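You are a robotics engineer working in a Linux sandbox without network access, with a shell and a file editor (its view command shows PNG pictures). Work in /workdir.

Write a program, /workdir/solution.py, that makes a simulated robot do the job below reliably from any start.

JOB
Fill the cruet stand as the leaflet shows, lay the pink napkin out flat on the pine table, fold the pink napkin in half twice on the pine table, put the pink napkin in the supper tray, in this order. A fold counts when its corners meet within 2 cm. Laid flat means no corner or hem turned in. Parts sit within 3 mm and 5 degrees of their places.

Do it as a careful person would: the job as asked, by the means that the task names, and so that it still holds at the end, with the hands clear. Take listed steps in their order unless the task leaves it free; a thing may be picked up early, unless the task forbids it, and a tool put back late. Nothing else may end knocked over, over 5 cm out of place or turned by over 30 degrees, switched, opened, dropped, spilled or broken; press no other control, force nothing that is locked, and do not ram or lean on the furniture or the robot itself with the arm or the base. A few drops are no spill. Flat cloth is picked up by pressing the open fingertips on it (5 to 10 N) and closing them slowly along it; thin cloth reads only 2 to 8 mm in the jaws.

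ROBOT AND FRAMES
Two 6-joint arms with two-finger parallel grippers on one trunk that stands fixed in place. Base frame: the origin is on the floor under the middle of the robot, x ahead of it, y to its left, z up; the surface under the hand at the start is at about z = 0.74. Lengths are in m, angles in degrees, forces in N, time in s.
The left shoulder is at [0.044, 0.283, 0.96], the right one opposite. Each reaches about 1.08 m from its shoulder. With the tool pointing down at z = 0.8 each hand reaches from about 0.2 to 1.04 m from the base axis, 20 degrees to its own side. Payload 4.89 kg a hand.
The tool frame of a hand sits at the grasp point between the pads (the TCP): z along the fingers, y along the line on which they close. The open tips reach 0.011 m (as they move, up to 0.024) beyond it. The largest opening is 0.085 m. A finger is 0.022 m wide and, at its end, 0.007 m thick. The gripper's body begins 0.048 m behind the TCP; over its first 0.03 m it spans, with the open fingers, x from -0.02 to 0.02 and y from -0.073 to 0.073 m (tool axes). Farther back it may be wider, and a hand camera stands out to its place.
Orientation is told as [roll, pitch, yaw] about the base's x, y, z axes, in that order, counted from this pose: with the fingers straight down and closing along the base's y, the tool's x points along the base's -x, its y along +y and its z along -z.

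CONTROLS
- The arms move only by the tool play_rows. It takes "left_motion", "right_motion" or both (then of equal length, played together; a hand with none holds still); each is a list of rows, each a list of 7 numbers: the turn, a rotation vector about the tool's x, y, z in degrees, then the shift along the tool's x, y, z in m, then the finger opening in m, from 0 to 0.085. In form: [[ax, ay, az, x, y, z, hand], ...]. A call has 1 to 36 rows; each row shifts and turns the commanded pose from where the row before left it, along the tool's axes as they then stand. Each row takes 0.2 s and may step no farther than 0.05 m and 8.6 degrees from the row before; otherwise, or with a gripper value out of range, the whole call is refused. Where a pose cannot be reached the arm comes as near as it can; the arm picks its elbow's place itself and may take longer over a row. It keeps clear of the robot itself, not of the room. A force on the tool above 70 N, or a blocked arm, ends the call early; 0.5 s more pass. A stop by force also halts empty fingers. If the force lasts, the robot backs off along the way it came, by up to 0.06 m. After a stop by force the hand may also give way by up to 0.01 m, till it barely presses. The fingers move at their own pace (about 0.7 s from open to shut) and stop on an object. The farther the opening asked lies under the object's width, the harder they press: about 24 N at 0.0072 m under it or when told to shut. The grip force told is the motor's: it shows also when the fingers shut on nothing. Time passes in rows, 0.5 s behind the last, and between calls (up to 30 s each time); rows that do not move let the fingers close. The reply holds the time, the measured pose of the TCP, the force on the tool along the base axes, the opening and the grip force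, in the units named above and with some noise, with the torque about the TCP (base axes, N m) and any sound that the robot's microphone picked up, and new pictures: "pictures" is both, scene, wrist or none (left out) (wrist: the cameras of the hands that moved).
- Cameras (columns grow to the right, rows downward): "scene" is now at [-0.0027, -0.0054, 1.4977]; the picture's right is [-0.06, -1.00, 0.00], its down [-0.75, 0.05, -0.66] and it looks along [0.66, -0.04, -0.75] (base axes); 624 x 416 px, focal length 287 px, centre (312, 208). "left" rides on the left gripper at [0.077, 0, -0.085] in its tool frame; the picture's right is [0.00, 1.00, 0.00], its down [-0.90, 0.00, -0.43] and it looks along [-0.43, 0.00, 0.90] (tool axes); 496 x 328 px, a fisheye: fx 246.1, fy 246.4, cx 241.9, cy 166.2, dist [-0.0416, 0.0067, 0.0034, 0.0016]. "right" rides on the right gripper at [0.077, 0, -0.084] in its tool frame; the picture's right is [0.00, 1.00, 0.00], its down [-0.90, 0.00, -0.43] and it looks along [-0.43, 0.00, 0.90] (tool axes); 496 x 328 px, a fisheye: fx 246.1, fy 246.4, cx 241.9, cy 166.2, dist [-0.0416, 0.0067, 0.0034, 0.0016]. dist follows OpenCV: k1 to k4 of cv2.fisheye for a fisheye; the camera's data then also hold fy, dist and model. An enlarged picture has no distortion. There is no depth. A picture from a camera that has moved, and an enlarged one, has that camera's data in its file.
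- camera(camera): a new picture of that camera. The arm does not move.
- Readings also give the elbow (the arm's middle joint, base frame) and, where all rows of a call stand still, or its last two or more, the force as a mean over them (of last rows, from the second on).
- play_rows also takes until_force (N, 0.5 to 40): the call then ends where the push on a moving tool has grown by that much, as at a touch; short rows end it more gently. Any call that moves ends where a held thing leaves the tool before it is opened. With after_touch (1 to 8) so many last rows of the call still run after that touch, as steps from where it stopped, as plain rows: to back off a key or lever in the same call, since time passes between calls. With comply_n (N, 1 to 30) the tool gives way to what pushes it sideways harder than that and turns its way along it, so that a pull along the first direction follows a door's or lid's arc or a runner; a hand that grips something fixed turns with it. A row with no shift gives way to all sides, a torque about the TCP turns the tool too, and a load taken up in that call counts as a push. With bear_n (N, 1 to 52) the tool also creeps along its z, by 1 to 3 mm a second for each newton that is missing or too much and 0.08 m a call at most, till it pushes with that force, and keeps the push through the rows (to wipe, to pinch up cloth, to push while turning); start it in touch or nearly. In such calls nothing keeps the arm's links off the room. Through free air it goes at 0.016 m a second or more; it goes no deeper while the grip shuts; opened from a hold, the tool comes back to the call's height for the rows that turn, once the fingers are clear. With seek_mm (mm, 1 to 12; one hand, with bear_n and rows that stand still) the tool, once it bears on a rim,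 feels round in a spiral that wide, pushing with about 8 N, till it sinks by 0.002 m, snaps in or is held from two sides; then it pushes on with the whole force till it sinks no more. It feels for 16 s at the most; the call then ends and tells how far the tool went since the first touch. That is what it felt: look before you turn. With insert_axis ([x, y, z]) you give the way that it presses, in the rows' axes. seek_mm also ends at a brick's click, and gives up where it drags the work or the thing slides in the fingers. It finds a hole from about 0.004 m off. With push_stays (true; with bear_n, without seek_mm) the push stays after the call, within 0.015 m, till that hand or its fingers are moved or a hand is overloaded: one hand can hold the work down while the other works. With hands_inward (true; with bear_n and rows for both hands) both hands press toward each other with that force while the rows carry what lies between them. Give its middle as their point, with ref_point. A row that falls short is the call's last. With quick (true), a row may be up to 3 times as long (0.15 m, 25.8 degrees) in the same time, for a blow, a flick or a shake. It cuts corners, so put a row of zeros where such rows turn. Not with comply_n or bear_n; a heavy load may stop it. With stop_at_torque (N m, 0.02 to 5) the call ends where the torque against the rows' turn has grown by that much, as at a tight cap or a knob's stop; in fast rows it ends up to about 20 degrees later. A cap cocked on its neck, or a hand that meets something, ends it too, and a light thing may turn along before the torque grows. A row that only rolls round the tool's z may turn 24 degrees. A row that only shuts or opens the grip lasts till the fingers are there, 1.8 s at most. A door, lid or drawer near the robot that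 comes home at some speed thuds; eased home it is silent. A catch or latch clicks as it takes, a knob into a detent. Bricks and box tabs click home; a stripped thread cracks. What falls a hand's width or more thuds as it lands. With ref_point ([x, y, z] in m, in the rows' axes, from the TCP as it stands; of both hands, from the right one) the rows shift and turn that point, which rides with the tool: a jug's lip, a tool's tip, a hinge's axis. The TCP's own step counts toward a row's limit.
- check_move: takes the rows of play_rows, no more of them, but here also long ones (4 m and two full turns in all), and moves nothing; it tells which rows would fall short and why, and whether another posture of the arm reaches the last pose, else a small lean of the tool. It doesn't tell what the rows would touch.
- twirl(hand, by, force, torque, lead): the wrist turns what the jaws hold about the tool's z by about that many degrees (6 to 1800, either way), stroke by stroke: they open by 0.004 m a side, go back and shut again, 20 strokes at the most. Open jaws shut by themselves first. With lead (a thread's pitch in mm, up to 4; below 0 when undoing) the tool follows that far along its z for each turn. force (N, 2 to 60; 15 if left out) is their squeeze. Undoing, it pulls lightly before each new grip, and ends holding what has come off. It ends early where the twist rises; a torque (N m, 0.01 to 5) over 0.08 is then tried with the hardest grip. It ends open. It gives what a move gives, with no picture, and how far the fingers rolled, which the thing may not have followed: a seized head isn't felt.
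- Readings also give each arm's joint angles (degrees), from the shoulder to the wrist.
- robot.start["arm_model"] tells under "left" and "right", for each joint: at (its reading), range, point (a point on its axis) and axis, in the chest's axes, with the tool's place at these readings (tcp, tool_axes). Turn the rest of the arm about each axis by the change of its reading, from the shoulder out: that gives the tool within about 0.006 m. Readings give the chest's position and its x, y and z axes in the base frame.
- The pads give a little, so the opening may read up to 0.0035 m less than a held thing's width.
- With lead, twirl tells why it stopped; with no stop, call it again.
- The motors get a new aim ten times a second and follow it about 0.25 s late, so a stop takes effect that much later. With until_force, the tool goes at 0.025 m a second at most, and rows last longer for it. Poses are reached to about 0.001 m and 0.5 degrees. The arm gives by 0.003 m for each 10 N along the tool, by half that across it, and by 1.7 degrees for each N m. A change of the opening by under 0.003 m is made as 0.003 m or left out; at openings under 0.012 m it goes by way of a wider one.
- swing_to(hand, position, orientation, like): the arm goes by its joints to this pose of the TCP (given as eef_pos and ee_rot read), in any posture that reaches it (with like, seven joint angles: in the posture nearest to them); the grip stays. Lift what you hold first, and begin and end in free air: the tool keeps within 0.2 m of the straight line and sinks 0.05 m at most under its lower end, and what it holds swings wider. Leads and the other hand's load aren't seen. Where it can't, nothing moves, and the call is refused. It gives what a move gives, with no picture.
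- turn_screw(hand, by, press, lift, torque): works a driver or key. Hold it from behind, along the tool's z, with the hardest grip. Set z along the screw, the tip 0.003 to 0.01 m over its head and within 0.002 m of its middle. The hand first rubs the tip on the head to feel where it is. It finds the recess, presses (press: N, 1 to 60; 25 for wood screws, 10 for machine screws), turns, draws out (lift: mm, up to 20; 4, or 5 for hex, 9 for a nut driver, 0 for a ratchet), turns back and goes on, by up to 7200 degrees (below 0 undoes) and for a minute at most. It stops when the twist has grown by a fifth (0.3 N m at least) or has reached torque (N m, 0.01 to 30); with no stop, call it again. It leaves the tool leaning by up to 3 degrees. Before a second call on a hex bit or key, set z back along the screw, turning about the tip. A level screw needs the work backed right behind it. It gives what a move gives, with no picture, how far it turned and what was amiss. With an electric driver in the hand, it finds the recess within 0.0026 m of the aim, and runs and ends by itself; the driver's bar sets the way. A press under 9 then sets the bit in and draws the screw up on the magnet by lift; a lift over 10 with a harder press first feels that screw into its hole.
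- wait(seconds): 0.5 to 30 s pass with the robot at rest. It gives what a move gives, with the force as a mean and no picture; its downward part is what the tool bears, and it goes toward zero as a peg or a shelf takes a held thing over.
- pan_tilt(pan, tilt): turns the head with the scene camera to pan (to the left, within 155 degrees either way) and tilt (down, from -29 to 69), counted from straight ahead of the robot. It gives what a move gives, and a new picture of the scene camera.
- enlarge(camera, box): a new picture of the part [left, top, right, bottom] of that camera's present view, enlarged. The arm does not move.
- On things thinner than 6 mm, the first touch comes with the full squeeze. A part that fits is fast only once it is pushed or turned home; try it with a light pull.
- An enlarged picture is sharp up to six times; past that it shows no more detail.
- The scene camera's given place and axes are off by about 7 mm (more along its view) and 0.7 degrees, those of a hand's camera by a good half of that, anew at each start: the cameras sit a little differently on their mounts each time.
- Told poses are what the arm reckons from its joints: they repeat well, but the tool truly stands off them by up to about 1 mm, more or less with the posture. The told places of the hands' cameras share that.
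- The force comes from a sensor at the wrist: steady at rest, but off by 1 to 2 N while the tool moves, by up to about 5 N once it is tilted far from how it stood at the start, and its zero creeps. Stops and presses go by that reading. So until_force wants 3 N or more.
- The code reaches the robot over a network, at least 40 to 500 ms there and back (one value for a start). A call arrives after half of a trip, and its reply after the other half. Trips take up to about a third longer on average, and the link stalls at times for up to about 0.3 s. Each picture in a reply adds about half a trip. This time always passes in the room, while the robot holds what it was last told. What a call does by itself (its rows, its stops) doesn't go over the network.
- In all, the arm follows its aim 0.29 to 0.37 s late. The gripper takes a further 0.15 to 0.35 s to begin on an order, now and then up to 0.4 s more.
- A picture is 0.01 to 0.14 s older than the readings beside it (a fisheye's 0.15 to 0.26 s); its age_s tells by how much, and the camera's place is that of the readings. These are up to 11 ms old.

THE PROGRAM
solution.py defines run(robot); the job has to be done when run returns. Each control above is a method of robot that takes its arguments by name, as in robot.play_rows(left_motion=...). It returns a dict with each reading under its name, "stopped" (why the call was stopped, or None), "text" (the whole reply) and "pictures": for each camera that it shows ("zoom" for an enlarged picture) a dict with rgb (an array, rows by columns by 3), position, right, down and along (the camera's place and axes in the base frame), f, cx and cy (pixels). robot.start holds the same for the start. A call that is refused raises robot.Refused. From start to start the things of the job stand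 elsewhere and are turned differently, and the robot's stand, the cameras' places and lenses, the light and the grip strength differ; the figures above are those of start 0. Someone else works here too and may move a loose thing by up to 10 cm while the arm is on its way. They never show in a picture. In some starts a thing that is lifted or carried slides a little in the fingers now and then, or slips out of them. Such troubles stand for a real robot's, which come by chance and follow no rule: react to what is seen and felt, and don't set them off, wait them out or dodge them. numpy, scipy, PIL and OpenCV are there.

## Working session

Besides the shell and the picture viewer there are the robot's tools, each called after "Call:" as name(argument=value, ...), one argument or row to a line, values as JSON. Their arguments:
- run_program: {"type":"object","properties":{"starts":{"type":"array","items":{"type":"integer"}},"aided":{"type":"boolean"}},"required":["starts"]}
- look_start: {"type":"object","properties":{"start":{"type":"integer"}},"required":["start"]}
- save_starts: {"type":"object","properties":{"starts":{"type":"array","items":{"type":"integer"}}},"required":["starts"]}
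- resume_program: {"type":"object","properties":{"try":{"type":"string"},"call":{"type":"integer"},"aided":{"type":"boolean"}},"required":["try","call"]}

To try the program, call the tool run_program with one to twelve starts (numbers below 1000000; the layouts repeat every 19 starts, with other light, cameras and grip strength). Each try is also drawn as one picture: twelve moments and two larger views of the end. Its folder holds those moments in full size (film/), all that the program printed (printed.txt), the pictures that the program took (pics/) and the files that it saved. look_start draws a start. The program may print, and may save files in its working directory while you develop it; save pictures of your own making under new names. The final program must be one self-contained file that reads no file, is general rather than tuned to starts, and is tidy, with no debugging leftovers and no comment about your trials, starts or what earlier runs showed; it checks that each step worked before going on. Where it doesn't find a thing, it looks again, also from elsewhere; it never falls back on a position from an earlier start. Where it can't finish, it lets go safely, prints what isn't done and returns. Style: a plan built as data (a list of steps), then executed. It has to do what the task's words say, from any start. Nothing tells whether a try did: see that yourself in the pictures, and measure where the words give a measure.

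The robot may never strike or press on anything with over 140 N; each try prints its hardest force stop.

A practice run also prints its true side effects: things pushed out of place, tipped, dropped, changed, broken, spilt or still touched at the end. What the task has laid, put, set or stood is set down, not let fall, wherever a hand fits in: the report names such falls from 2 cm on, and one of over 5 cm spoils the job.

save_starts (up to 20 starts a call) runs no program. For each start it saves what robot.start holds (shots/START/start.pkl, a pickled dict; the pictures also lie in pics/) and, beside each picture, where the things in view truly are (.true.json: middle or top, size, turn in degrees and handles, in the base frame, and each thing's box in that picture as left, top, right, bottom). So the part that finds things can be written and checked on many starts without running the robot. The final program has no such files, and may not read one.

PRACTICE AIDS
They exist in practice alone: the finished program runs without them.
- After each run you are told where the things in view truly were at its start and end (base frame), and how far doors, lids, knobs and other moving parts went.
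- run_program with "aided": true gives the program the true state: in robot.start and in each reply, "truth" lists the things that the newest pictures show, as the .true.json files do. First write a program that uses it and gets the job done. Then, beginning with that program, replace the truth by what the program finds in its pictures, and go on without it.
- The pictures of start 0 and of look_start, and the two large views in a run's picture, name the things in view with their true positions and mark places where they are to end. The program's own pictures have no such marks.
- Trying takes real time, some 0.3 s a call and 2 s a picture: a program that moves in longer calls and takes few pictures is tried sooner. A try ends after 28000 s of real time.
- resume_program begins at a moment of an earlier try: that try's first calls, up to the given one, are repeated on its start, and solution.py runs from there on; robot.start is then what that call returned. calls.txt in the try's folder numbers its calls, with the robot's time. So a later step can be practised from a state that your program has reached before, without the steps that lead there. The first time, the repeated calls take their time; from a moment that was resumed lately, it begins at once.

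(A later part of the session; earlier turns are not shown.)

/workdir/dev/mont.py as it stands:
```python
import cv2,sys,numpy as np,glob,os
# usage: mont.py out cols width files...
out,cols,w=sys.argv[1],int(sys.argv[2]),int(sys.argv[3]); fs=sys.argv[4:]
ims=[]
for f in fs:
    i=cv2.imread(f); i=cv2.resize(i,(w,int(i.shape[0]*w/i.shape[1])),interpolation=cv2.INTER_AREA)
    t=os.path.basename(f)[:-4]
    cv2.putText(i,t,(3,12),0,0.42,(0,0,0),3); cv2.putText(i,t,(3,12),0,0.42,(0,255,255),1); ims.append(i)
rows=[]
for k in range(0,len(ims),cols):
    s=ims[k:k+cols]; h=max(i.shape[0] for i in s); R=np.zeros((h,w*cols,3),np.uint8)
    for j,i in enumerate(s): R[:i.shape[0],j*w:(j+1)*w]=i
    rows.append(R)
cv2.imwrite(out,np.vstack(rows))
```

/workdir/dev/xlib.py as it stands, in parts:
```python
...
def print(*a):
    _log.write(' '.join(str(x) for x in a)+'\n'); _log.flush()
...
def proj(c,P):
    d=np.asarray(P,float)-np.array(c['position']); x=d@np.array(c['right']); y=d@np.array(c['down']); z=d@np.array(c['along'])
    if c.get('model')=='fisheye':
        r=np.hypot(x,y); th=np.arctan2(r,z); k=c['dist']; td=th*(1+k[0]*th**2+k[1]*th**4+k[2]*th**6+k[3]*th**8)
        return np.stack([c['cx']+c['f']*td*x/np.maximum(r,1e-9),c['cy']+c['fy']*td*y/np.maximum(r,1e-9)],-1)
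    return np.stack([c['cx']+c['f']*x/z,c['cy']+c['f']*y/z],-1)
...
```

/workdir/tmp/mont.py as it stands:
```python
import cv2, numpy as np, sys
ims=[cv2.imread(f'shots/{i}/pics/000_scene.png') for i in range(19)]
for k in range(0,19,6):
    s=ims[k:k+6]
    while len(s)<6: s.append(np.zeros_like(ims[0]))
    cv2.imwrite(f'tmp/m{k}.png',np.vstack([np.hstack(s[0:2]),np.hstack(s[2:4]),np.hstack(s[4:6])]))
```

Call:
run_program(
  starts=[1,6,7,8,10,16],
  aided=true,
)

```text
start 1: the program ran to its end; ended at 35 s after 23 calls; force stops 0; side effects: none; picture: runs/006_start1/film.png
truly, at the start (base frame, m): cruet stand middle [0.809, 0.396, 0.779], turned -73.0 degrees; salt pot middle [0.82, 0.2, 0.773], turned -47.0 degrees; pepper pot middle [0.661, 0.102, 0.773], turned 53.0 degrees; vinegar bottle middle [0.523, 0.191, 0.789], turned -33.0 degrees; oil bottle middle [0.55, 0.1, 0.789], turned 84.0 degrees; mustard pot middle [0.515, 0.275, 0.761], turned -31.0 degrees; mustard lid middle [0.729, 0.181, 0.753], turned -131.0 degrees; pink napkin middle [0.683, -0.03, 0.759], its own corners [[0.666, 0.043, 0.741], [0.752, -0.042, 0.741], [0.634, -0.139, 0.741], [0.548, -0.072, 0.741]], 26% lying open; pine table top [0.8, -0.02, 0.74], turned -90.0 degrees; supper tray top [0.634, -0.378, 0.744], turned -89.0 degrees; supper tray middle [0.634, -0.378, 0.749], turned -89.0 degrees
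truly, at the end (base frame, m): cruet stand middle [0.809, 0.396, 0.779], turned -73.0 degrees; salt pot middle [0.82, 0.2, 0.773], turned -47.0 degrees; pepper pot middle [0.661, 0.102, 0.773], turned 53.0 degrees; vinegar bottle middle [0.523, 0.191, 0.789], turned -33.0 degrees; oil bottle middle [0.55, 0.1, 0.789], turned 84.0 degrees; mustard pot middle [0.515, 0.275, 0.761], turned -31.0 degrees; mustard lid middle [0.729, 0.181, 0.753], turned -131.0 degrees; pink napkin middle [0.683, -0.03, 0.759], its own corners [[0.666, 0.043, 0.741], [0.752, -0.042, 0.741], [0.634, -0.139, 0.741], [0.548, -0.072, 0.741]], 26% lying open; pine table top [0.8, -0.02, 0.74], turned -90.0 degrees; supper tray top [0.634, -0.378, 0.744], turned -89.0 degrees; cruet leaflet middle [1.04, 0.147, 0.873], turned -89.0 degrees; supper tray middle [0.634, -0.378, 0.749], turned -89.0 degrees

start 6: the program ran to its end; ended at 37 s after 23 calls; force stops 0; side effects: none; picture: runs/006_start6/film.png
truly, at the start (base frame, m): cruet stand middle [0.635, 0.605, 0.779], turned -177.0 degrees; salt pot middle [0.622, 0.341, 0.773], turned 23.0 degrees; pepper pot middle [0.533, 0.337, 0.773], turned -124.0 degrees; vinegar bottle middle [0.748, 0.352, 0.789], turned -137.0 degrees; oil bottle middle [0.49, 0.405, 0.789], turned -150.0 degrees; mustard pot middle [0.595, 0.198, 0.761], turned -23.0 degrees; mustard lid middle [0.804, 0.514, 0.753], turned 21.0 degrees; pink napkin middle [0.563, 0.046, 0.757], its own corners [[0.566, 0.133, 0.741], [0.643, 0.051, 0.741], [0.529, -0.07, 0.741], [0.421, 0.07, 0.741]], 31% lying open; pine table top [0.75, 0.08, 0.74], turned -90.0 degrees; supper tray top [0.627, -0.288, 0.744], turned -67.0 degrees; supper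 tray middle [0.627, -0.288, 0.749], turned -67.0 degrees
truly, at the end (base frame, m): cruet stand middle [0.635, 0.605, 0.779], turned -177.0 degrees; salt pot middle [0.622, 0.341, 0.773], turned 23.0 degrees; pepper pot middle [0.533, 0.337, 0.773], turned -124.0 degrees; vinegar bottle middle [0.748, 0.352, 0.789], turned -137.0 degrees; oil bottle middle [0.49, 0.405, 0.789], turned -150.0 degrees; mustard pot middle [0.595, 0.198, 0.761], turned -23.0 degrees; mustard lid middle [0.804, 0.514, 0.753], turned 21.0 degrees; pink napkin middle [0.563, 0.046, 0.757], its own corners [[0.566, 0.133, 0.741], [0.643, 0.051, 0.741], [0.529, -0.07, 0.741], [0.421, 0.07, 0.741]], 31% lying open; pine table top [0.75, 0.08, 0.74], turned -90.0 degrees; supper tray top [0.627, -0.288, 0.744], turned -67.0 degrees; cruet leaflet middle [0.997, 0.334, 0.873], turned -90.0 degrees

start 7: the program ran to its end; ended at 39 s after 23 calls; force stops 0; side effects: none; picture: runs/006_start7/film.png
truly, at the start (base frame, m): cruet stand middle [0.867, 0.292, 0.779], turned -78.0 degrees; salt pot middle [0.699, 0.424, 0.773], turned 141.0 degrees; pepper pot middle [0.724, 0.284, 0.773], turned 6.0 degrees; vinegar bottle middle [0.842, 0.018, 0.789], turned -110.0 degrees; oil bottle middle [0.575, 0.426, 0.789], turned 169.0 degrees; mustard pot middle [0.753, 0.109, 0.761], turned 17.0 degrees; mustard lid middle [0.591, 0.304, 0.753], turned 75.0 degrees; pink napkin middle [0.721, -0.087, 0.758], its own corners [[0.741, 0.001, 0.741], [0.802, -0.091, 0.741], [0.671, -0.199, 0.741], [0.583, -0.063, 0.741]], 28% lying open; pine table top [0.85, -0.07, 0.74], turned -90.0 degrees; supper tray top [0.787, -0.4, 0.744], turned -89.0 degrees; supper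 tray middle [0.787, -0.4, 0.749], turned -89.0 degrees
truly, at the end (base frame, m): cruet stand middle [0.867, 0.292, 0.779], turned -78.0 degrees; salt pot middle [0.699, 0.424, 0.773], turned 141.0 degrees; pepper pot middle [0.724, 0.284, 0.773], turned 6.0 degrees; vinegar bottle middle [0.842, 0.018, 0.789], turned -110.0 degrees; oil bottle middle [0.575, 0.426, 0.789], turned 169.0 degrees; mustard pot middle [0.753, 0.109, 0.761], turned 17.0 degrees; mustard lid middle [0.591, 0.304, 0.753], turned 75.0 degrees; pink napkin middle [0.721, -0.087, 0.758], its own corners [[0.741, 0.001, 0.741], [0.802, -0.091, 0.741], [0.671, -0.199, 0.741], [0.583, -0.063, 0.741]], 28% lying open; pine table top [0.85, -0.07, 0.74], turned -90.0 degrees; supper tray top [0.787, -0.4, 0.744], turned -89.0 degrees

start 8: the program ran to its end; ended at 36 s after 23 calls; force stops 0; side effects: none; picture: runs/006_start8/film.png
truly, at the start (base frame, m): cruet stand middle [0.857, 0.245, 0.779], turned 88.0 degrees; salt pot middle [0.755, 0.301, 0.773], turned -58.0 degrees; pepper pot middle [0.673, 0.173, 0.773], turned 31.0 degrees; vinegar bottle middle [0.612, 0.318, 0.789], turned -97.0 degrees; oil bottle middle [0.652, 0.05, 0.789], turned 93.0 degrees; mustard pot middle [0.534, 0.359, 0.761], turned 156.0 degrees; mustard lid middle [0.884, 0.067, 0.753], turned 44.0 degrees; pink napkin middle [0.667, -0.105, 0.76], its own corners [[0.669, -0.018, 0.741], [0.739, -0.109, 0.741], [0.617, -0.198, 0.741], [0.544, -0.1, 0.741]], 24% lying open; pine table top [0.8, -0.07, 0.74], turned -90.0 degrees; supper tray top [0.732, -0.38, 0.744], turned -107.0 degrees; supper tray middle [0.732, -0.38, 0.749], turned -107.0 degrees
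truly, at the end (base frame, m): cruet stand middle [0.857, 0.245, 0.779], turned 88.0 degrees; salt pot middle [0.755, 0.301, 0.773], turned -58.0 degrees; pepper pot middle [0.673, 0.173, 0.773], turned 31.0 degrees; vinegar bottle middle [0.612, 0.318, 0.789], turned -97.0 degrees; oil bottle middle [0.652, 0.05, 0.789], turned 93.0 degrees; mustard pot middle [0.534, 0.359, 0.761], turned 156.0 degrees; mustard lid middle [0.884, 0.067, 0.753], turned 44.0 degrees; pink napkin middle [0.667, -0.105, 0.76], its own corners [[0.669, -0.018, 0.741], [0.739, -0.109, 0.741], [0.617, -0.198, 0.741], [0.544, -0.1, 0.741]], 24% lying open; pine table top [0.8, -0.07, 0.74], turned -90.0 degrees; supper tray top [0.732, -0.38, 0.744], turned -107.0 degrees; cruet leaflet middle [1.036, 0.021, 0.873], turned -90.0 degrees

start 10: the program ran to its end; ended at 37 s after 23 calls; force stops 0; side effects: none; picture: runs/006_start10/film.png
truly, at the start (base frame, m): cruet stand middle [0.786, 0.172, 0.779], turned -93.0 degrees; salt pot middle [0.529, 0.266, 0.773], turned 67.0 degrees; pepper pot middle [0.682, 0.272, 0.773], turned 39.0 degrees; vinegar bottle middle [0.487, 0.14, 0.789], turned -157.0 degrees; oil bottle middle [0.584, 0.035, 0.789], turned 106.0 degrees; mustard pot middle [0.519, 0.354, 0.761], turned -43.0 degrees; mustard lid middle [0.499, 0.064, 0.753], turned -114.0 degrees; pink napkin middle [0.618, -0.11, 0.759], its own corners [[0.664, -0.044, 0.741], [0.677, -0.149, 0.741], [0.505, -0.168, 0.741], [0.518, -0.013, 0.741]], 29% lying open; pine table top [0.75, -0.07, 0.74], turned -90.0 degrees; supper tray top [0.736, -0.369, 0.744], turned -69.0 degrees; cruet leaflet middle [0.985, 0.164, 0.873], turned -91.0 degrees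; supper tray middle [0.736, -0.369, 0.749], turned -69.0 degrees
truly, at the end (base frame, m): cruet stand middle [0.786, 0.172, 0.779], turned -93.0 degrees; salt pot middle [0.529, 0.266, 0.773], turned 67.0 degrees; pepper pot middle [0.682, 0.272, 0.773], turned 39.0 degrees; vinegar bottle middle [0.487, 0.14, 0.789], turned -157.0 degrees; oil bottle middle [0.584, 0.035, 0.789], turned 106.0 degrees; mustard pot middle [0.519, 0.354, 0.761], turned -43.0 degrees; mustard lid middle [0.499, 0.064, 0.753], turned -114.0 degrees; pink napkin middle [0.618, -0.11, 0.759], its own corners [[0.664, -0.044, 0.741], [0.677, -0.149, 0.741], [0.505, -0.168, 0.741], [0.518, -0.013, 0.741]], 29% lying open; pine table top [0.75, -0.07, 0.74], turned -90.0 degrees; supper tray top [0.736, -0.369, 0.744], turned -69.0 degrees

start 16: the program ran to its end; ended at 38 s after 23 calls; force stops 0; side effects: none; picture: runs/006_start16/film.png
truly, at the start (base frame, m): cruet stand middle [0.623, 0.09, 0.779], turned 20.0 degrees; salt pot middle [0.541, 0.223, 0.773], turned -83.0 degrees; pepper pot middle [0.655, 0.423, 0.773], turned 66.0 degrees; vinegar bottle middle [0.692, 0.357, 0.789], turned 32.0 degrees; oil bottle middle [0.66, 0.26, 0.789], turned 32.0 degrees; mustard pot middle [0.844, 0.389, 0.761], turned 80.0 degrees; mustard lid middle [0.828, 0.189, 0.753], turned -5.0 degrees; pink napkin middle [0.647, -0.103, 0.758], its own corners [[0.632, -0.026, 0.741], [0.72, -0.087, 0.741], [0.625, -0.215, 0.741], [0.511, -0.124, 0.741]], 26% lying open; pine table top [0.75, -0.07, 0.74], turned -90.0 degrees; supper tray top [0.749, -0.44, 0.744], turned -110.0 degrees; supper tray middle [0.749, -0.44, 0.749], turned -110.0 degrees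; cruet leaflet middle [0.989, 0.117, 0.873], turned -94.0 degrees
truly, at the end (base frame, m): cruet stand middle [0.623, 0.09, 0.779], turned 20.0 degrees; salt pot middle [0.541, 0.223, 0.773], turned -83.0 degrees; pepper pot middle [0.655, 0.423, 0.773], turned 66.0 degrees; vinegar bottle middle [0.692, 0.357, 0.789], turned 32.0 degrees; oil bottle middle [0.66, 0.26, 0.789], turned 32.0 degrees; mustard pot middle [0.844, 0.389, 0.761], turned 80.0 degrees; mustard lid middle [0.828, 0.189, 0.753], turned -5.0 degrees; pink napkin middle [0.647, -0.103, 0.758], its own corners [[0.632, -0.026, 0.741], [0.72, -0.087, 0.741], [0.625, -0.215, 0.741], [0.511, -0.124, 0.741]], 26% lying open; pine table top [0.75, -0.07, 0.74], turned -90.0 degrees; supper tray top [0.749, -0.44, 0.744], turned -110.0 degrees; cruet leaflet middle [0.989, 0.117, 0.873], turned -94.0 degrees
```

```bash
cd /workdir; ls runs/006_start1/pics | grep png | tr '\n' ' '; python3 dev/mont.py tmp/a.png 4 496 $(ls runs/006_start1/pics/00[1-4]*left.png) $(ls runs/006_start1/pics/*zoom.png)
```

```text
000_left.png 000_right.png 000_scene.png 001_left.png 001_right.png 002_left.png 002_right.png 003_left.png 003_right.png 005_left.png 005_right.png 006_scene.png 007_zoom.png 008_zoom.png 009_left.png 010_zoom.png 011_left.png 013_zoom.png 014_left.png 015_zoom.png 016_left.png 017_zoom.png 018_left.png 020_zoom.png 021_left.png 022_zoom.png 023_left.png 024_zoom.png 025_left.png 027_zoom.png 
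```

View /workdir/tmp/a.png

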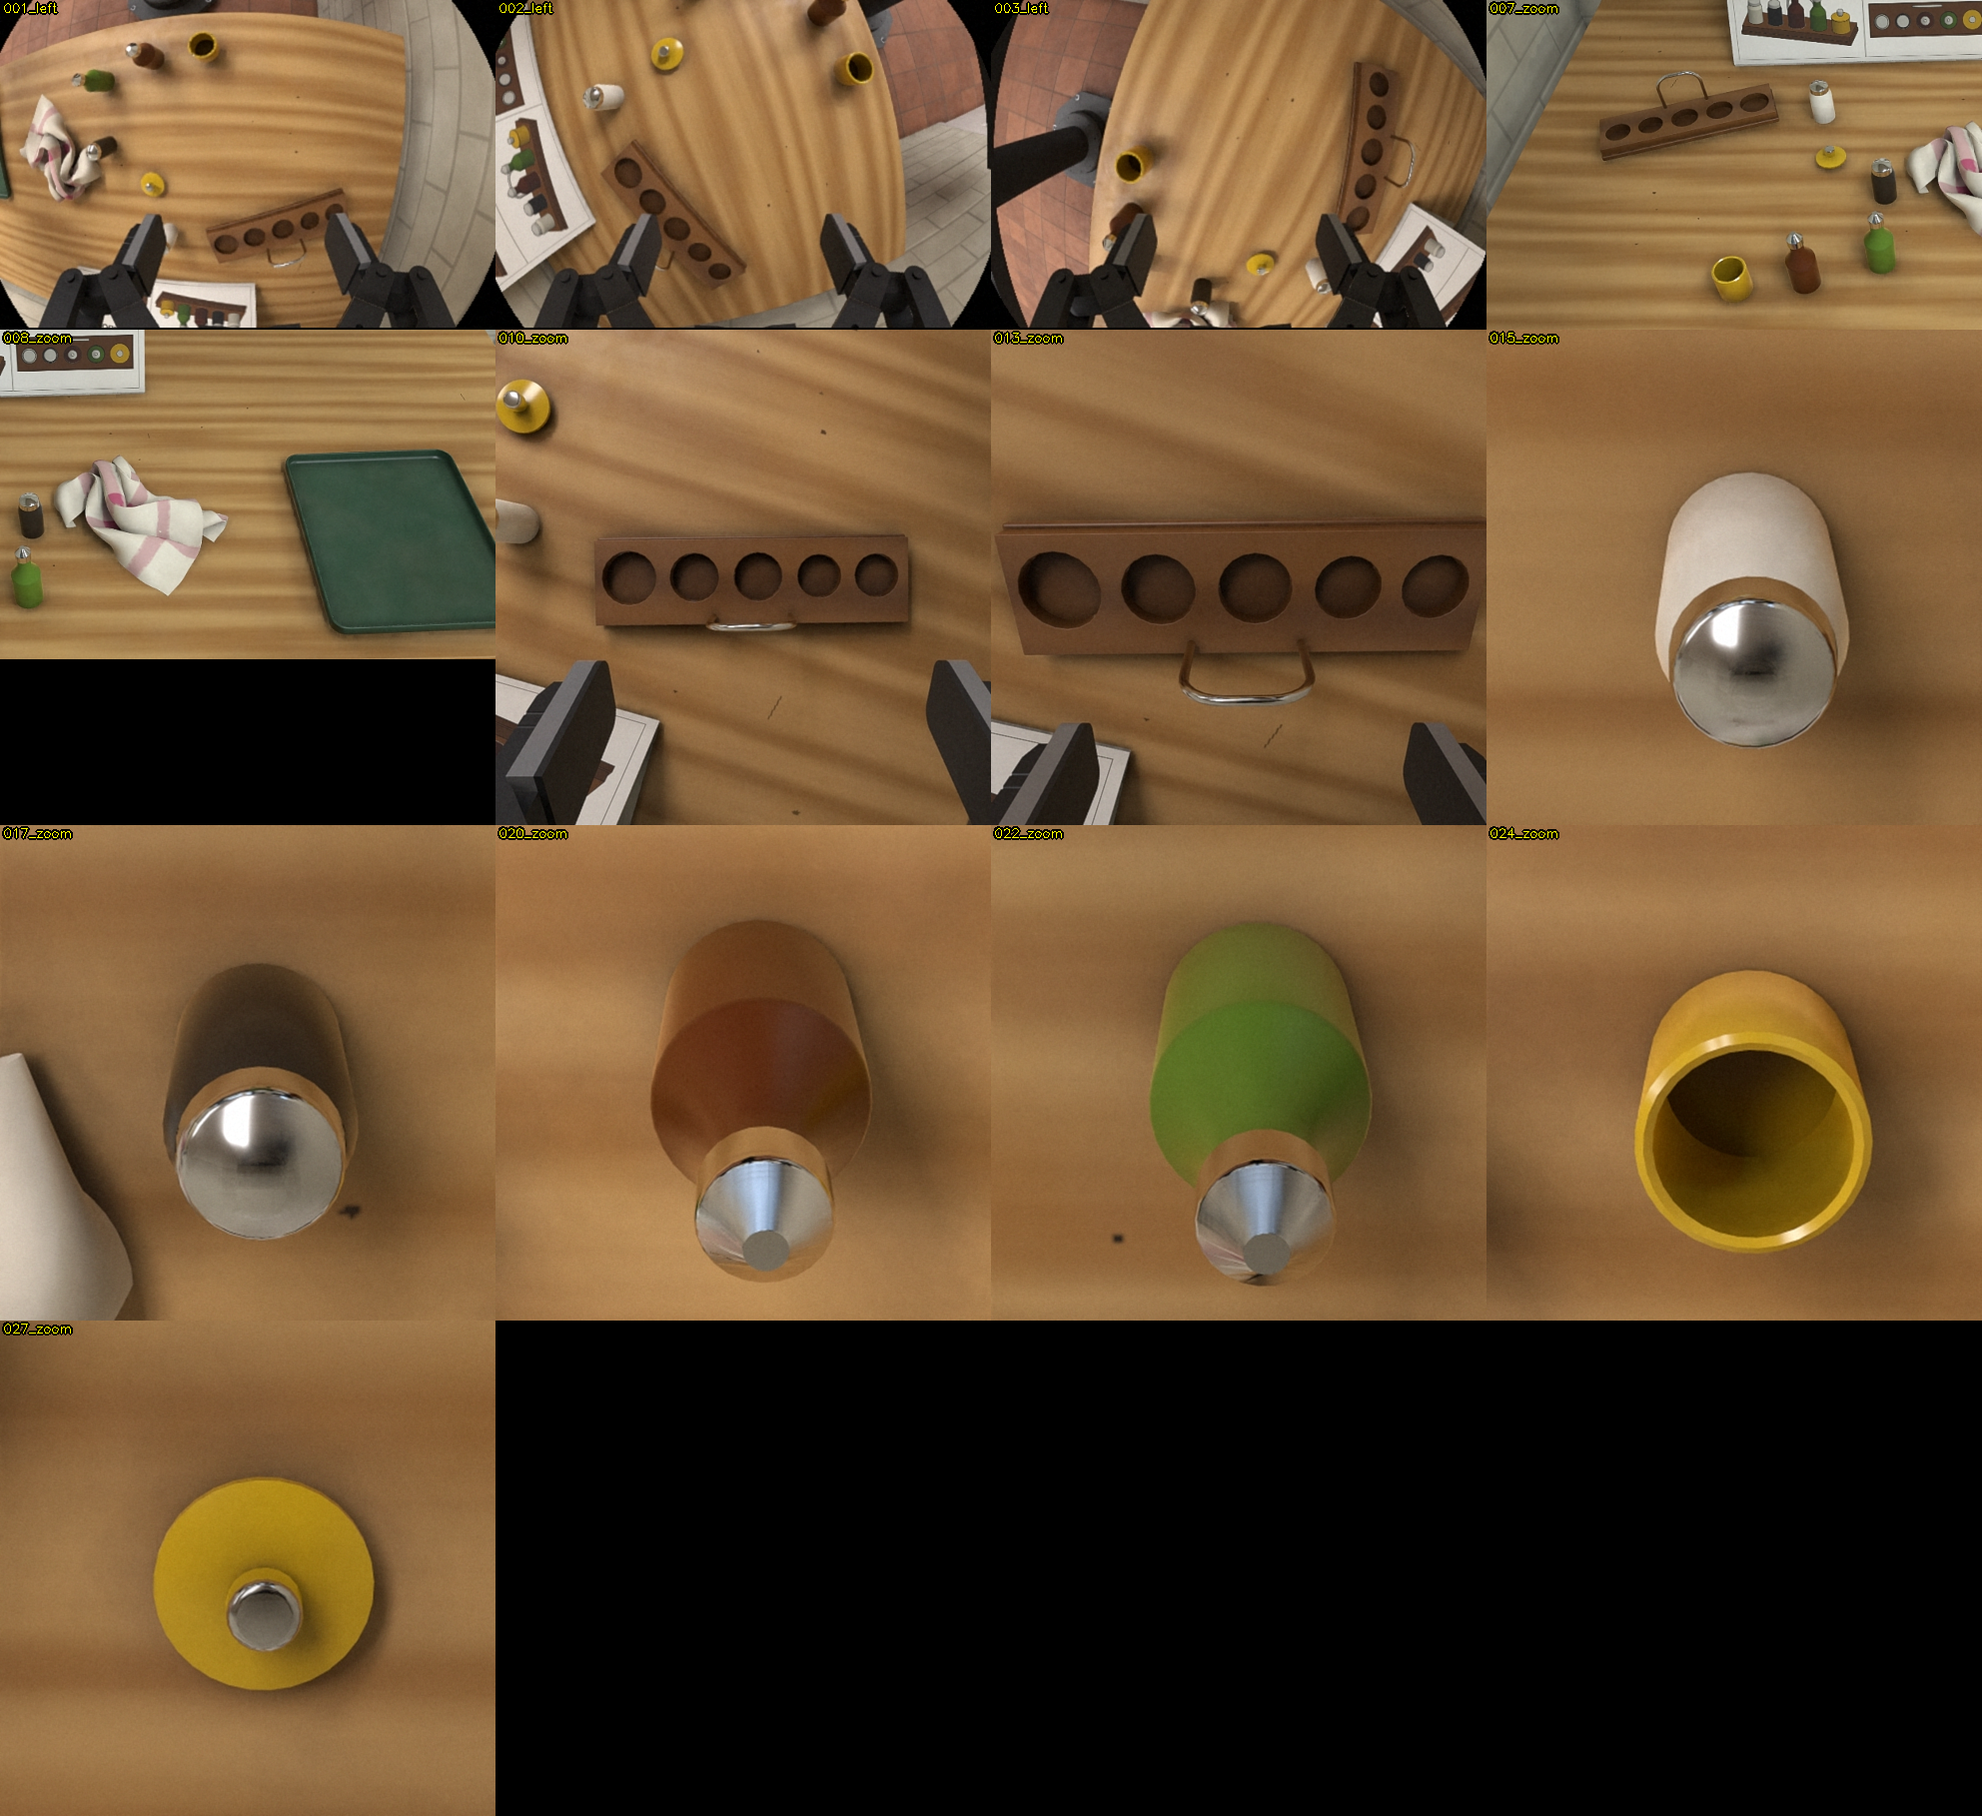

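```bash
cd /workdir; cat > dev/p1_views.py <<'E'
"""Fill the cruet stand, then spread the napkin, fold it twice and put it in the tray.

The job is the list PLAN at the end of this file. Lengths are in m, angles in degrees and
forces in N, all in the robot's base frame unless a name says otherwise.
"""
import itertools
from collections import namedtuple

import cv2
import numpy as np
from scipy import ndimage
from scipy.optimize import least_squares, minimize
from scipy.spatial.transform import Rotation

TABLE_Z = 0.74
HANDS = ("left", "right")
SIDE = {"left": 1, "right": -1}


# ---------------------------------------------------------------- geometry

def unit(vector):
    vector = np.asarray(vector, float)
    return vector / max(np.linalg.norm(vector), 1e-12)


def distance(a, b):
    return float(np.linalg.norm(np.subtract(a, b)))


def heading(vector):
    return float(np.degrees(np.arctan2(vector[1], vector[0])))


def direction(angle):
    return np.array([np.cos(np.radians(angle)), np.sin(np.radians(angle))])


def left_of(vector):
    return np.array([-vector[1], vector[0]])


def wrap(angle, period=360.0):
    return (angle + period / 2) % period - period / 2


def at_height(xy, height):
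    """The point (or points) at this height over the table."""
    xy = np.asarray(xy, float)[..., :2]
    return np.concatenate([xy, np.broadcast_to(TABLE_Z + np.asarray(height), xy.shape[:-1])[..., None]], -1)


def turn_about(axis, angle):
    return Rotation.from_rotvec(unit(axis) * angle, degrees=True).as_matrix()


def tool_axes(yaw=0.0, pitch=0.0, roll=0.0):
    """The tool's axes as columns; all zero is fingers down, closing along y."""
    return Rotation.from_euler("xyz", [roll, pitch, yaw], degrees=True).as_matrix() @ np.diag([-1.0, 1.0, -1.0])


def disc(radius):
    size = 2 * max(int(round(radius)), 0) + 1
    return cv2.getStructuringElement(cv2.MORPH_ELLIPSE, (size, size))


def morph(mask, operation, radius):
    return cv2.morphologyEx(mask.astype(np.uint8), operation, disc(radius)) > 0


def sample(image, pixels, outside=0):
    """The image's values at pixels (column, row) of any shape."""
    pixels = np.asarray(pixels, np.float32)
    flat = pixels.reshape(-1, 2)
    padded = np.concatenate([flat, np.zeros((-len(flat) % 1024, 2), np.float32)]).reshape(-1, 1024, 2)
    values = cv2.remap(image, padded, None, cv2.INTER_LINEAR, borderValue=(outside,) * 4)
    return values.reshape(-1, *image.shape[2:])[:len(flat)].reshape(*pixels.shape[:-1], *image.shape[2:])


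class Grid:
    """A map of a part of the table: rows go along x, columns along y."""

    def __init__(self, low, high, cell):
        self.low, self.cell = np.asarray(low, float), cell
        self.shape = tuple(np.ceil((np.asarray(high) - self.low) / cell).astype(int))
        self.xy = self.low + np.moveaxis(np.indices(self.shape), 0, -1) * cell

    @classmethod
    def around(cls, centre, reach, cell):
        return cls(np.subtract(centre[:2], reach), np.add(centre[:2], reach), cell)

    def pixels(self, xy):
        return ((np.asarray(xy)[..., :2] - self.low) / self.cell)[..., ::-1]

    def places(self, pixels):
        return self.low + np.asarray(pixels, float)[..., ::-1] * self.cell

    def polygon(self, corners):
        mask = np.zeros(self.shape, np.uint8)
        cv2.fillPoly(mask, [np.round(self.pixels(corners) * 16).astype(np.int32)], 1, shift=4)
        return mask > 0


class View:
    """A picture with its camera; error is the mount's (rotation vector, shift) in the camera's axes."""

    def __init__(self, picture, error=np.zeros(6)):
        self.picture = picture
        self.rgb = np.asarray(picture["rgb"], np.float32)
        told = Rotation.from_matrix(np.column_stack([picture[k] for k in ("right", "down", "along")])).as_matrix()
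        self.axes = told @ Rotation.from_rotvec(error[:3]).as_matrix()
        self.position = np.asarray(picture["position"], float) + told @ error[3:]
        self.focal = np.array([picture["f"], picture.get("fy") or picture["f"]], float)
        self.centre = np.array([picture["cx"], picture["cy"]], float) - 0.5
        self.fisheye = picture["dist"] if picture.get("model") == "fisheye" else None
        self.size = np.array(self.rgb.shape[1::-1])

    def _bend(self, angle):
        return angle * (1 + sum(k * angle ** (2 * i + 2) for i, k in enumerate(self.fisheye)))

    def project(self, points):
        local = (np.asarray(points, float) - self.position) @ self.axes
        if self.fisheye is None:
            return self.centre + self.focal * local[..., :2] / np.maximum(local[..., 2:], 1e-4)
        aside = np.maximum(np.linalg.norm(local[..., :2], axis=-1, keepdims=True), 1e-9)
        angle = np.arctan2(aside, local[..., 2:])
        return self.centre + self.focal * local[..., :2] / aside * self._bend(angle)

    def rays(self, pixels):
        flat = (np.asarray(pixels, float) - self.centre) / self.focal
        if self.fisheye is not None:
            bent = np.maximum(np.linalg.norm(flat, axis=-1, keepdims=True), 1e-9)
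            angles = np.linspace(0, 1.5, 600)
            flat = flat / bent * np.tan(np.interp(bent, self._bend(angles), angles))
        return np.concatenate([flat, np.ones_like(flat[..., :1])], -1) @ self.axes.T

    def on_level(self, pixels, height=0.0):
        """Where the pixels' rays meet the level at this height over the table."""
        rays = self.rays(pixels)
        reach = (TABLE_Z + height - self.position[2]) / np.minimum(rays[..., 2:], -1e-3)
        return (self.position + rays * reach)[..., :2]

    def shows(self, points, margin=2):
        pixels = self.project(points)
        inside = np.all((pixels >= margin) & (pixels <= self.size - 1 - margin), -1)
        if self.fisheye is not None:
            inside &= np.linalg.norm((pixels - self.centre) / self.focal, axis=-1) < 0.95
        return inside

    def from_above(self, grid, height=0.0, image=None):
        """The picture laid onto the grid, and which cells it covers."""
        points = at_height(grid.xy, height)
        return sample(self.rgb if image is None else image, self.project(points)), self.shows(points)
E
cat > dev/p2_calib.py <<'E'


# ---------------------------------------------------------------- colours and camera mounts

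def log_colours(rgb):
    """Per pixel: brightness, redness and blueness, as logarithms, so that a colour cast only shifts them."""
    logs = np.log(np.asarray(rgb, np.float32) + 6.0)
    return np.stack([logs[..., 1], logs[..., 0] - logs[..., 1], logs[..., 2] - logs[..., 1]], -1)


def wood_colour(colours):
    """The commonest warm colour among these, which is the pine table's."""
    colours = colours.reshape(-1, 3)
    warm = colours[(colours[:, 1] > 0.1) & (colours[:, 2] < -0.35) & (colours[:, 0] > 3.6)]
    if len(warm) < 50:
        return np.median(colours, 0)
    colour = np.median(warm, 0)
    for _ in range(3):
        colour = np.median(warm[np.argsort(np.linalg.norm((warm - colour) * [0.3, 1, 1], axis=1))[:len(warm) // 2]], 0)
    return colour.astype(np.float32)


def is_wood(tint):
    """tint: log colours less the table's."""
    return (np.abs(tint[..., 0]) < 0.5) & (np.abs(tint[..., 1] + 0.2 * tint[..., 0]) < 0.11) & (np.abs(tint[..., 2]) < 0.2)


def blur_within(image, mask, sigma):
    weight = mask.astype(np.float32)
    return cv2.GaussianBlur(image * weight, (0, 0), sigma) / np.maximum(cv2.GaussianBlur(weight, (0, 0), sigma), 1e-3)


def align_on_grain(pictures, errors, free, grid):
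    """Adjust the mount errors of the cameras in free until all pictures show the same grain on the grid.

    pictures: list of (camera, picture). Returns the new errors and how well the grain then agrees (0 to 1).
    """
    errors = {camera: error.copy() for camera, error in errors.items()}
    points = at_height(grid.xy, 0.0)
    prior = np.tile([1 / 0.008] * 3 + [1 / 0.005] * 3, len(free)) ** 2
    agreement = 0.0
    for fine in (0.006, 0.006, 0.004, 0.003, 0.002, 0.002, 0.002):
        views = [View(picture, errors[camera]) for camera, picture in pictures]
        colours, masks = [], []
        for view in views:
            rgb, seen = view.from_above(grid)
            colours.append(log_colours(rgb))
            wood = seen & is_wood(colours[-1] - wood_colour(colours[-1][seen][::11]))
            wood = seen & morph(wood, cv2.MORPH_CLOSE, 0.004 / grid.cell)
            masks.append(morph(wood, cv2.MORPH_ERODE, 0.012 / grid.cell))
        normal, gradient = np.diag(prior), prior * np.concatenate([errors[camera] for camera in free])
        scores = []
        for a, b in itertools.combinations(range(len(views)), 2):
            both = masks[a] & masks[b]
            if both.sum() < 1500 or not {pictures[a][0], pictures[b][0]} & set(free):
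                continue
            grains = [blur_within(colours[i][..., 0], both, fine / grid.cell)
                      - blur_within(colours[i][..., 0], both, 4 * fine / grid.cell) for i in (a, b)]
            used = morph(both, cv2.MORPH_ERODE, 2) & (np.indices(grid.shape).sum(0) % 3 == 0)
            if used.sum() < 300:
                continue
            grains = [grain / grain[used].std() for grain in grains]
            slope = np.stack(np.gradient((grains[0] + grains[1]) / 2, grid.cell), -1)[used]
            residual = (grains[0] - grains[1])[used]
            jacobian = np.zeros((len(residual), len(prior)))
            for i, sign in ((a, 1), (b, -1)):
                if pictures[i][0] in free:
                    first = 6 * free.index(pictures[i][0])
                    jacobian[:, first:first + 6] -= sign * grain_shift(views[i], points[used], slope)
            spread = 1.5 * np.median(np.abs(residual))
            weight = 0.01 / (spread ** 2 + residual ** 2 / 4)
            normal += jacobian.T @ (jacobian * weight[:, None])
            gradient += jacobian.T @ (residual * weight)
            scores.append(1 - spread ** 2 / 2)
        step = np.linalg.solve(normal, -gradient)
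        for index, camera in enumerate(free):
            errors[camera] += step[6 * index:6 * index + 6]
        agreement = float(np.median(scores)) if scores else 0.0
    return errors, agreement


def grain_shift(view, points, slope):
    """How far the mapped grain moves along its slope for each of the six mount errors."""
    rays = points - view.position
    pull = np.column_stack([slope, -(slope * rays[:, :2]).sum(1) / rays[:, 2]])
    return np.hstack([np.cross(rays, pull) @ view.axes, pull @ view.axes])
E
cat > dev/dv.py <<'E'
import sys,glob,json,time,os,pickle
for f in sorted(glob.glob('/workdir/dev/p[0-9]_*.py')): exec(compile(open(f).read(),f,'exec'))
np.set_printoptions(precision=4,suppress=True,linewidth=160)
def load(f):
    p=json.load(open(f[:-3]+'json')); p['rgb']=cv2.imread(f)[...,::-1].copy(); return p
def save(f,rgb): cv2.imwrite(f,np.clip(rgb,0,255).astype(np.uint8)[...,::-1])
def things(f):
    t=json.load(open(f)); t=t['things'] if isinstance(t,dict) else t
    d={}
    for x in t: d.setdefault(x['name'],{}).update(x)
    return d
E
cat > tmp/c1.py <<'E'
exec(open('dev/dv.py').read())
for s in (1,6,7,8,10,16):
    d=f'runs/006_start{s}'; T=things(d+'/truth.json'); top=T['pine table']['top']
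    L=[('left',load(f)) for f in sorted(glob.glob(d+'/pics/*left.png'))[1:5]]
    R=[('right',load(f)) for f in sorted(glob.glob(d+'/pics/*right.png'))[1:5]]
    Z=[('scene',load(f)) for f in sorted(glob.glob(d+'/pics/*zoom.png'))[:2]]
    g=Grid([top[0]-0.33,top[1]-0.62],[top[0]+0.25,top[1]+0.62],0.002)
    e={c:np.zeros(6) for c in('left','right','scene')}; t=time.time()
    e1,a=align_on_grain(L,e,['left'],g); e1,a2=align_on_grain(R,e1,['right'],g)
    e2,a3=align_on_grain(L+R+Z,e1,['left','right','scene'],g)
    print(s,a,a2,a3,time.time()-t)
    for c in e: print('  ',c,np.round(np.r_[np.degrees(e1[c][:3]),e1[c][3:]*1e3],2),np.round(np.r_[np.degrees(e2[c][:3]),e2[c][3:]*1e3],2))
    pickle.dump(e2,open(d+'/err.pkl','wb'))
E
python3 tmp/c1.py
```

```text
1 0.9734021425247192 0.9568710327148438 0.9666509628295898 10.316103458404541
   left [ 0.19  0.12 -0.1  -1.78 -3.74  0.36] [ 0.2   0.07 -0.05 -1.66 -3.49 -0.76]
   right [ 0.38 -0.14 -0.16  3.16  1.03  1.33] [ 0.39 -0.02 -0.63  2.81  0.89  2.14]
   scene [0. 0. 0. 0. 0. 0.] [  0.42  -0.14   0.58  -2.05   0.44 -16.2 ]
6 0.9907050132751465 0.9903875589370728 0.9878158569335938 10.566283941268921
   left [ 0.24  0.23 -0.38 -3.38 -2.87  0.5 ] [ 0.28  0.08  0.34 -2.75 -2.86  1.49]
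   right [ 0.12 -0.08  0.08  3.06 -0.62  4.35] [ 0.09 -0.05  0.03  2.81 -0.5   2.86]
   scene [0. 0. 0. 0. 0. 0.] [ -0.23  -0.6    0.35   5.4    2.14 -12.73]
7 0.9900974631309509 0.9697896242141724 0.9774294495582581 9.90781569480896
   left [ 0.15  0.36 -0.42 -2.34  1.    3.23] [ 0.16  0.33 -0.33 -2.29  1.2   2.49]
   right [-0.1  -0.23  0.03 -1.62 -1.06 -9.5 ] [-0.09 -0.16 -0.25 -1.83 -1.15 -8.79]
   scene [0. 0. 0. 0. 0. 0.] [-0.06  0.18 -0.08 -3.72 -4.29 15.73]
8 0.9844933152198792 0.9785853028297424 0.9803587794303894 10.460327625274658
   left [-0.01 -0.14 -0.07 -1.35  7.18  2.7 ] [-0.   -0.12 -0.13 -1.54  7.29  2.18]
   right [ 0.06  0.31  0.08  5.51  0.1  -6.62] [ 0.07  0.31  0.03  5.58  0.15 -6.48]
   scene [0. 0. 0. 0. 0. 0.] [ 0.23 -0.38 -0.21 -4.41  1.85  9.76]
10 0.9801932573318481 0.9850184917449951 0.9814860224723816 10.591456890106201
   left [ 0.31  0.4  -0.18  2.17  0.14 -0.93] [ 0.31  0.37 -0.04  2.33  0.03 -0.27]
   right [ 0.41 -0.01 -0.3   0.42  5.65  5.09] [ 0.41 -0.03 -0.23  0.55  5.6   5.07]
   scene [0. 0. 0. 0. 0. 0.] [-0.28 -0.32  0.17  6.49 -4.69 -5.02]
16 0.9915477633476257 0.9670093655586243 0.972147524356842 10.656742811203003
   left [-0.05 -0.33 -0.28 -0.31  2.36  1.64] [-0.02 -0.41  0.03 -0.06  2.45  1.95]
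   right [ 0.32 -0.05  0.21 -0.1  -3.32  1.18] [ 0.34 -0.09  0.24  0.11 -3.12  0.69]
   scene [0. 0. 0. 0. 0. 0.] [ -0.13  -0.48  -0.12   1.99   0.65 -11.76]
```

```bash
cd /workdir; cat > tmp/c2.py <<'E'
exec(open('dev/dv.py').read())
def rel(raw,zoom):
    a=View(raw); b=View(zoom); px=np.moveaxis(np.indices(b.rgb.shape[:2])[::-1],0,-1)
    u=a.project(b.position+b.rays(px)); w=sample(a.rgb,u)[...,1]
    k=b.focal[0]/a.focal[0]; z=cv2.GaussianBlur(b.rgb[...,1],(0,0),k*0.7)
    M=np.eye(2,3,dtype=np.float32); m=(a.shows(b.position+b.rays(px),4)).astype(np.uint8)
    cc,M=cv2.findTransformECC(z,w,M,cv2.MOTION_AFFINE,(3,100,1e-6),m,5)
    c=np.r_[b.size/2,1]; return cc,(M@c-c[:2])/k,M[0,0],M[1,1]
for s in (1,6,7,8,10,16):
    d=f'runs/006_start{s}'; Z=sorted(glob.glob(d+'/pics/*zoom.png')); L=sorted(glob.glob(d+'/pics/*left.png')); S=sorted(glob.glob(d+'/pics/*scene.png'))
    print(s,rel(load(L[5]),load(Z[2])),rel(load(L[6]),load(Z[3])),rel(load(S[1]),load(Z[0])))
E
python3 tmp/c2.py
```

```text
1 (0.9917740605326928, array([ 0.1283, -0.4137]), np.float32(0.9988266), np.float32(0.9985778)) (0.9949786620758571, array([-0.1432, -0.1044]), np.float32(0.999013), np.float32(0.9980339)) (0.9818135351362726, array([-0.0311,  0.0145]), np.float32(1.0002662), np.float32(0.99940854))
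6 (0.9927655610519976, array([-0.1415, -0.037 ]), np.float32(1.001181), np.float32(0.9964239)) (0.991134885809889, array([-0.073 , -0.4983]), np.float32(1.000612), np.float32(1.0042999)) (0.9856757980646449, array([-0.0367,  0.0021]), np.float32(1.0004222), np.float32(0.99955577))
7 (0.9920558817975128, array([-0.2369,  0.1516]), np.float32(1.0000387), np.float32(1.0007495)) (0.9921261404810986, array([-0.1844, -0.1296]), np.float32(1.0003535), np.float32(0.99955636)) (0.979319650990547, array([ 0.0579, -0.0308]), np.float32(0.99926746), np.float32(0.99916595))
8 (0.9952097538590612, array([ 0.0874, -0.424 ]), np.float32(1.0003247), np.float32(1.0010206)) (0.9928480642490568, array([-0.2838, -0.1121]), np.float32(0.99960464), np.float32(0.998427)) (0.9855573778933239, array([-0.015 , -0.0319]), np.float32(0.999657), np.float32(0.99974877))
10 (0.993067532076278, array([-0.1438, -0.3946]), np.float32(1.0008247), np.float32(1.0007591)) (0.9895715279942893, array([-0.2872, -0.2604]), np.float32(0.9998965), np.float32(0.9999825)) (0.9771791046013514, array([0.0503, 0.0113]), np.float32(1.0005738), np.float32(0.9989866))
16 (0.9901635896539169, array([-0.0924, -0.1745]), np.float32(1.000758), np.float32(1.000188)) (0.9904721345365364, array([-0.0925, -0.2039]), np.float32(1.0001621), np.float32(0.99936265)) (0.9842144714555703, array([ 0.0844, -0.0267]), np.float32(0.99958867), np.float32(0.9997989))
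```

```bash
cd /workdir; cat > tmp/c3.py <<'E'
exec(open('dev/dv.py').read())
def snap(view,P,Tn,reach,sign=0):
    u=view.project(P); t=view.project(P+Tn*1e-4)-u; n=np.stack([t[:,1],-t[:,0]],1); n/=np.linalg.norm(n,axis=1,keepdims=True)
    s=np.arange(-reach,reach+0.01,0.25); im=cv2.GaussianBlur(log_colours(view.rgb),(0,0),1.0)
    pr=sample(im,u[:,None]+s[None,:,None]*n[:,None]); g=np.linalg.norm(pr[:,4:]-pr[:,:-4],axis=-1); k=g.argmax(1)
    return u+s[2:-2][k][:,None]*n,n,g.max(1)*view.shows(P,6)
def circ(c,r,z,a): return np.c_[c[0]+r*np.cos(a),c[1]+r*np.sin(a),np.full(len(a),0.74+z)],np.c_[-np.sin(a),np.cos(a),0*a]
a=np.linspace(0,2*np.pi,60,endpoint=False)
def model(q):
    c=q[:2]; ex=direction(q[2]); ey=left_of(ex); P=[];T=[]
    for i in range(5):
        p,t=circ(c+ex*q[4+i]+ey*q[9],q[10+i],q[3],a); P.append(p);T.append(t)
    for sg in(-1,1):
        s=np.linspace(-0.11,0.11,40); P.append(at_height(c+np.outer(s,ex)+sg*q[15]*ey,q[3])); T.append(np.tile(np.r_[ex,0],(40,1)))
        s=np.linspace(-0.03,0.03,15); P.append(at_height(c+np.outer(s,ey)+sg*q[16]*ex,q[3])); T.append(np.tile(np.r_[ey,0],(15,1)))
    return np.vstack(P),np.vstack(T)
for s in (1,6,7,8,10,16):
    d=f'runs/006_start{s}'; T=things(d+'/truth.json'); e=pickle.load(open(d+'/err.pkl','rb')); Z=sorted(glob.glob(d+'/pics/*zoom.png'))
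    V=[View(load(f),e['left']) for f in Z[2:4]]; st=T['cruet stand']
    q=np.r_[st['centre'][:2],st['yaw'],0.02,-0.097,-0.052,-0.003,0.047,0.098,-0.004,0.017,0.017,0.019,0.019,0.021,0.036,0.125]
    for reach in (7,5,3,2,2):
        obs=[snap(v,*model(q),reach) for v in V]
        f=lambda q:np.concatenate([((v.project(model(q)[0])-o[0])*o[1]).sum(1)*np.clip(o[2]/0.1,0,1) for v,o in zip(V,obs)])
        q=least_squares(f,q,loss='cauchy',f_scale=0.5,x_scale=np.r_[1,1,500,np.ones(14)]).x
    print(s,np.round((q[:2]-st['centre'][:2])*1e3,1),round(q[2]-st['yaw'],2),np.round(q[3:]*1e3,1))
    if s in(1,8):
      for k,v in enumerate(V):
        im=cv2.resize(v.rgb,None,fx=2,fy=2)
        for u in v.project(model(q)[0]): cv2.circle(im,tuple(np.round(u*2+0.5).astype(int)),0,(0,255,255),-1)
        y=int(v.project(at_height(q[:2],0.02))[1]*2); save(f'tmp/s{s}{k}.png',im[max(0,y-170):y+230])
E
python3 tmp/c3.py; python3 dev/mont.py tmp/a.png 2 992 tmp/s10.png tmp/s11.png tmp/s80.png tmp/s81.png
```

```text
1 [-2.2  0.1] 0.5 [ 19.5 -98.1 -53.1  -5.1  44.9  96.   -1.7  16.9  16.9  18.9  18.9  21.   35.2 123. ]
6 [-0.1 -0.3] -0.18 [ 19.9 -98.1 -53.   -4.9  45.3  96.4  -3.5  16.9  16.9  18.9  19.   21.   33.4 123.2]
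7 [-1.8 -0.2] -0.24 [ 19.4 -98.2 -53.1  -5.   45.2  96.4  -1.8  17.1  17.1  19.1  19.1  21.2  35.1 123.1]
8 [-2.2 -0.6] 0.62 [ 20.4 -98.1 -52.9  -4.9  45.2  96.1  -4.6  16.9  17.   18.9  18.9  20.9  34.5 122.9]
10 [-0.7 -0.3] 0.15 [ 17.8 -98.5 -53.2  -4.8  45.5  96.9  -1.9  17.   17.   18.9  19.   21.1  35.4 123.7]
16 [-0.1  0.5] 0.1 [ 20.6 -98.  -53.   -4.8  45.2  96.2  -3.4  17.2  17.1  18.9  19.   21.   33.3 123. ]
```

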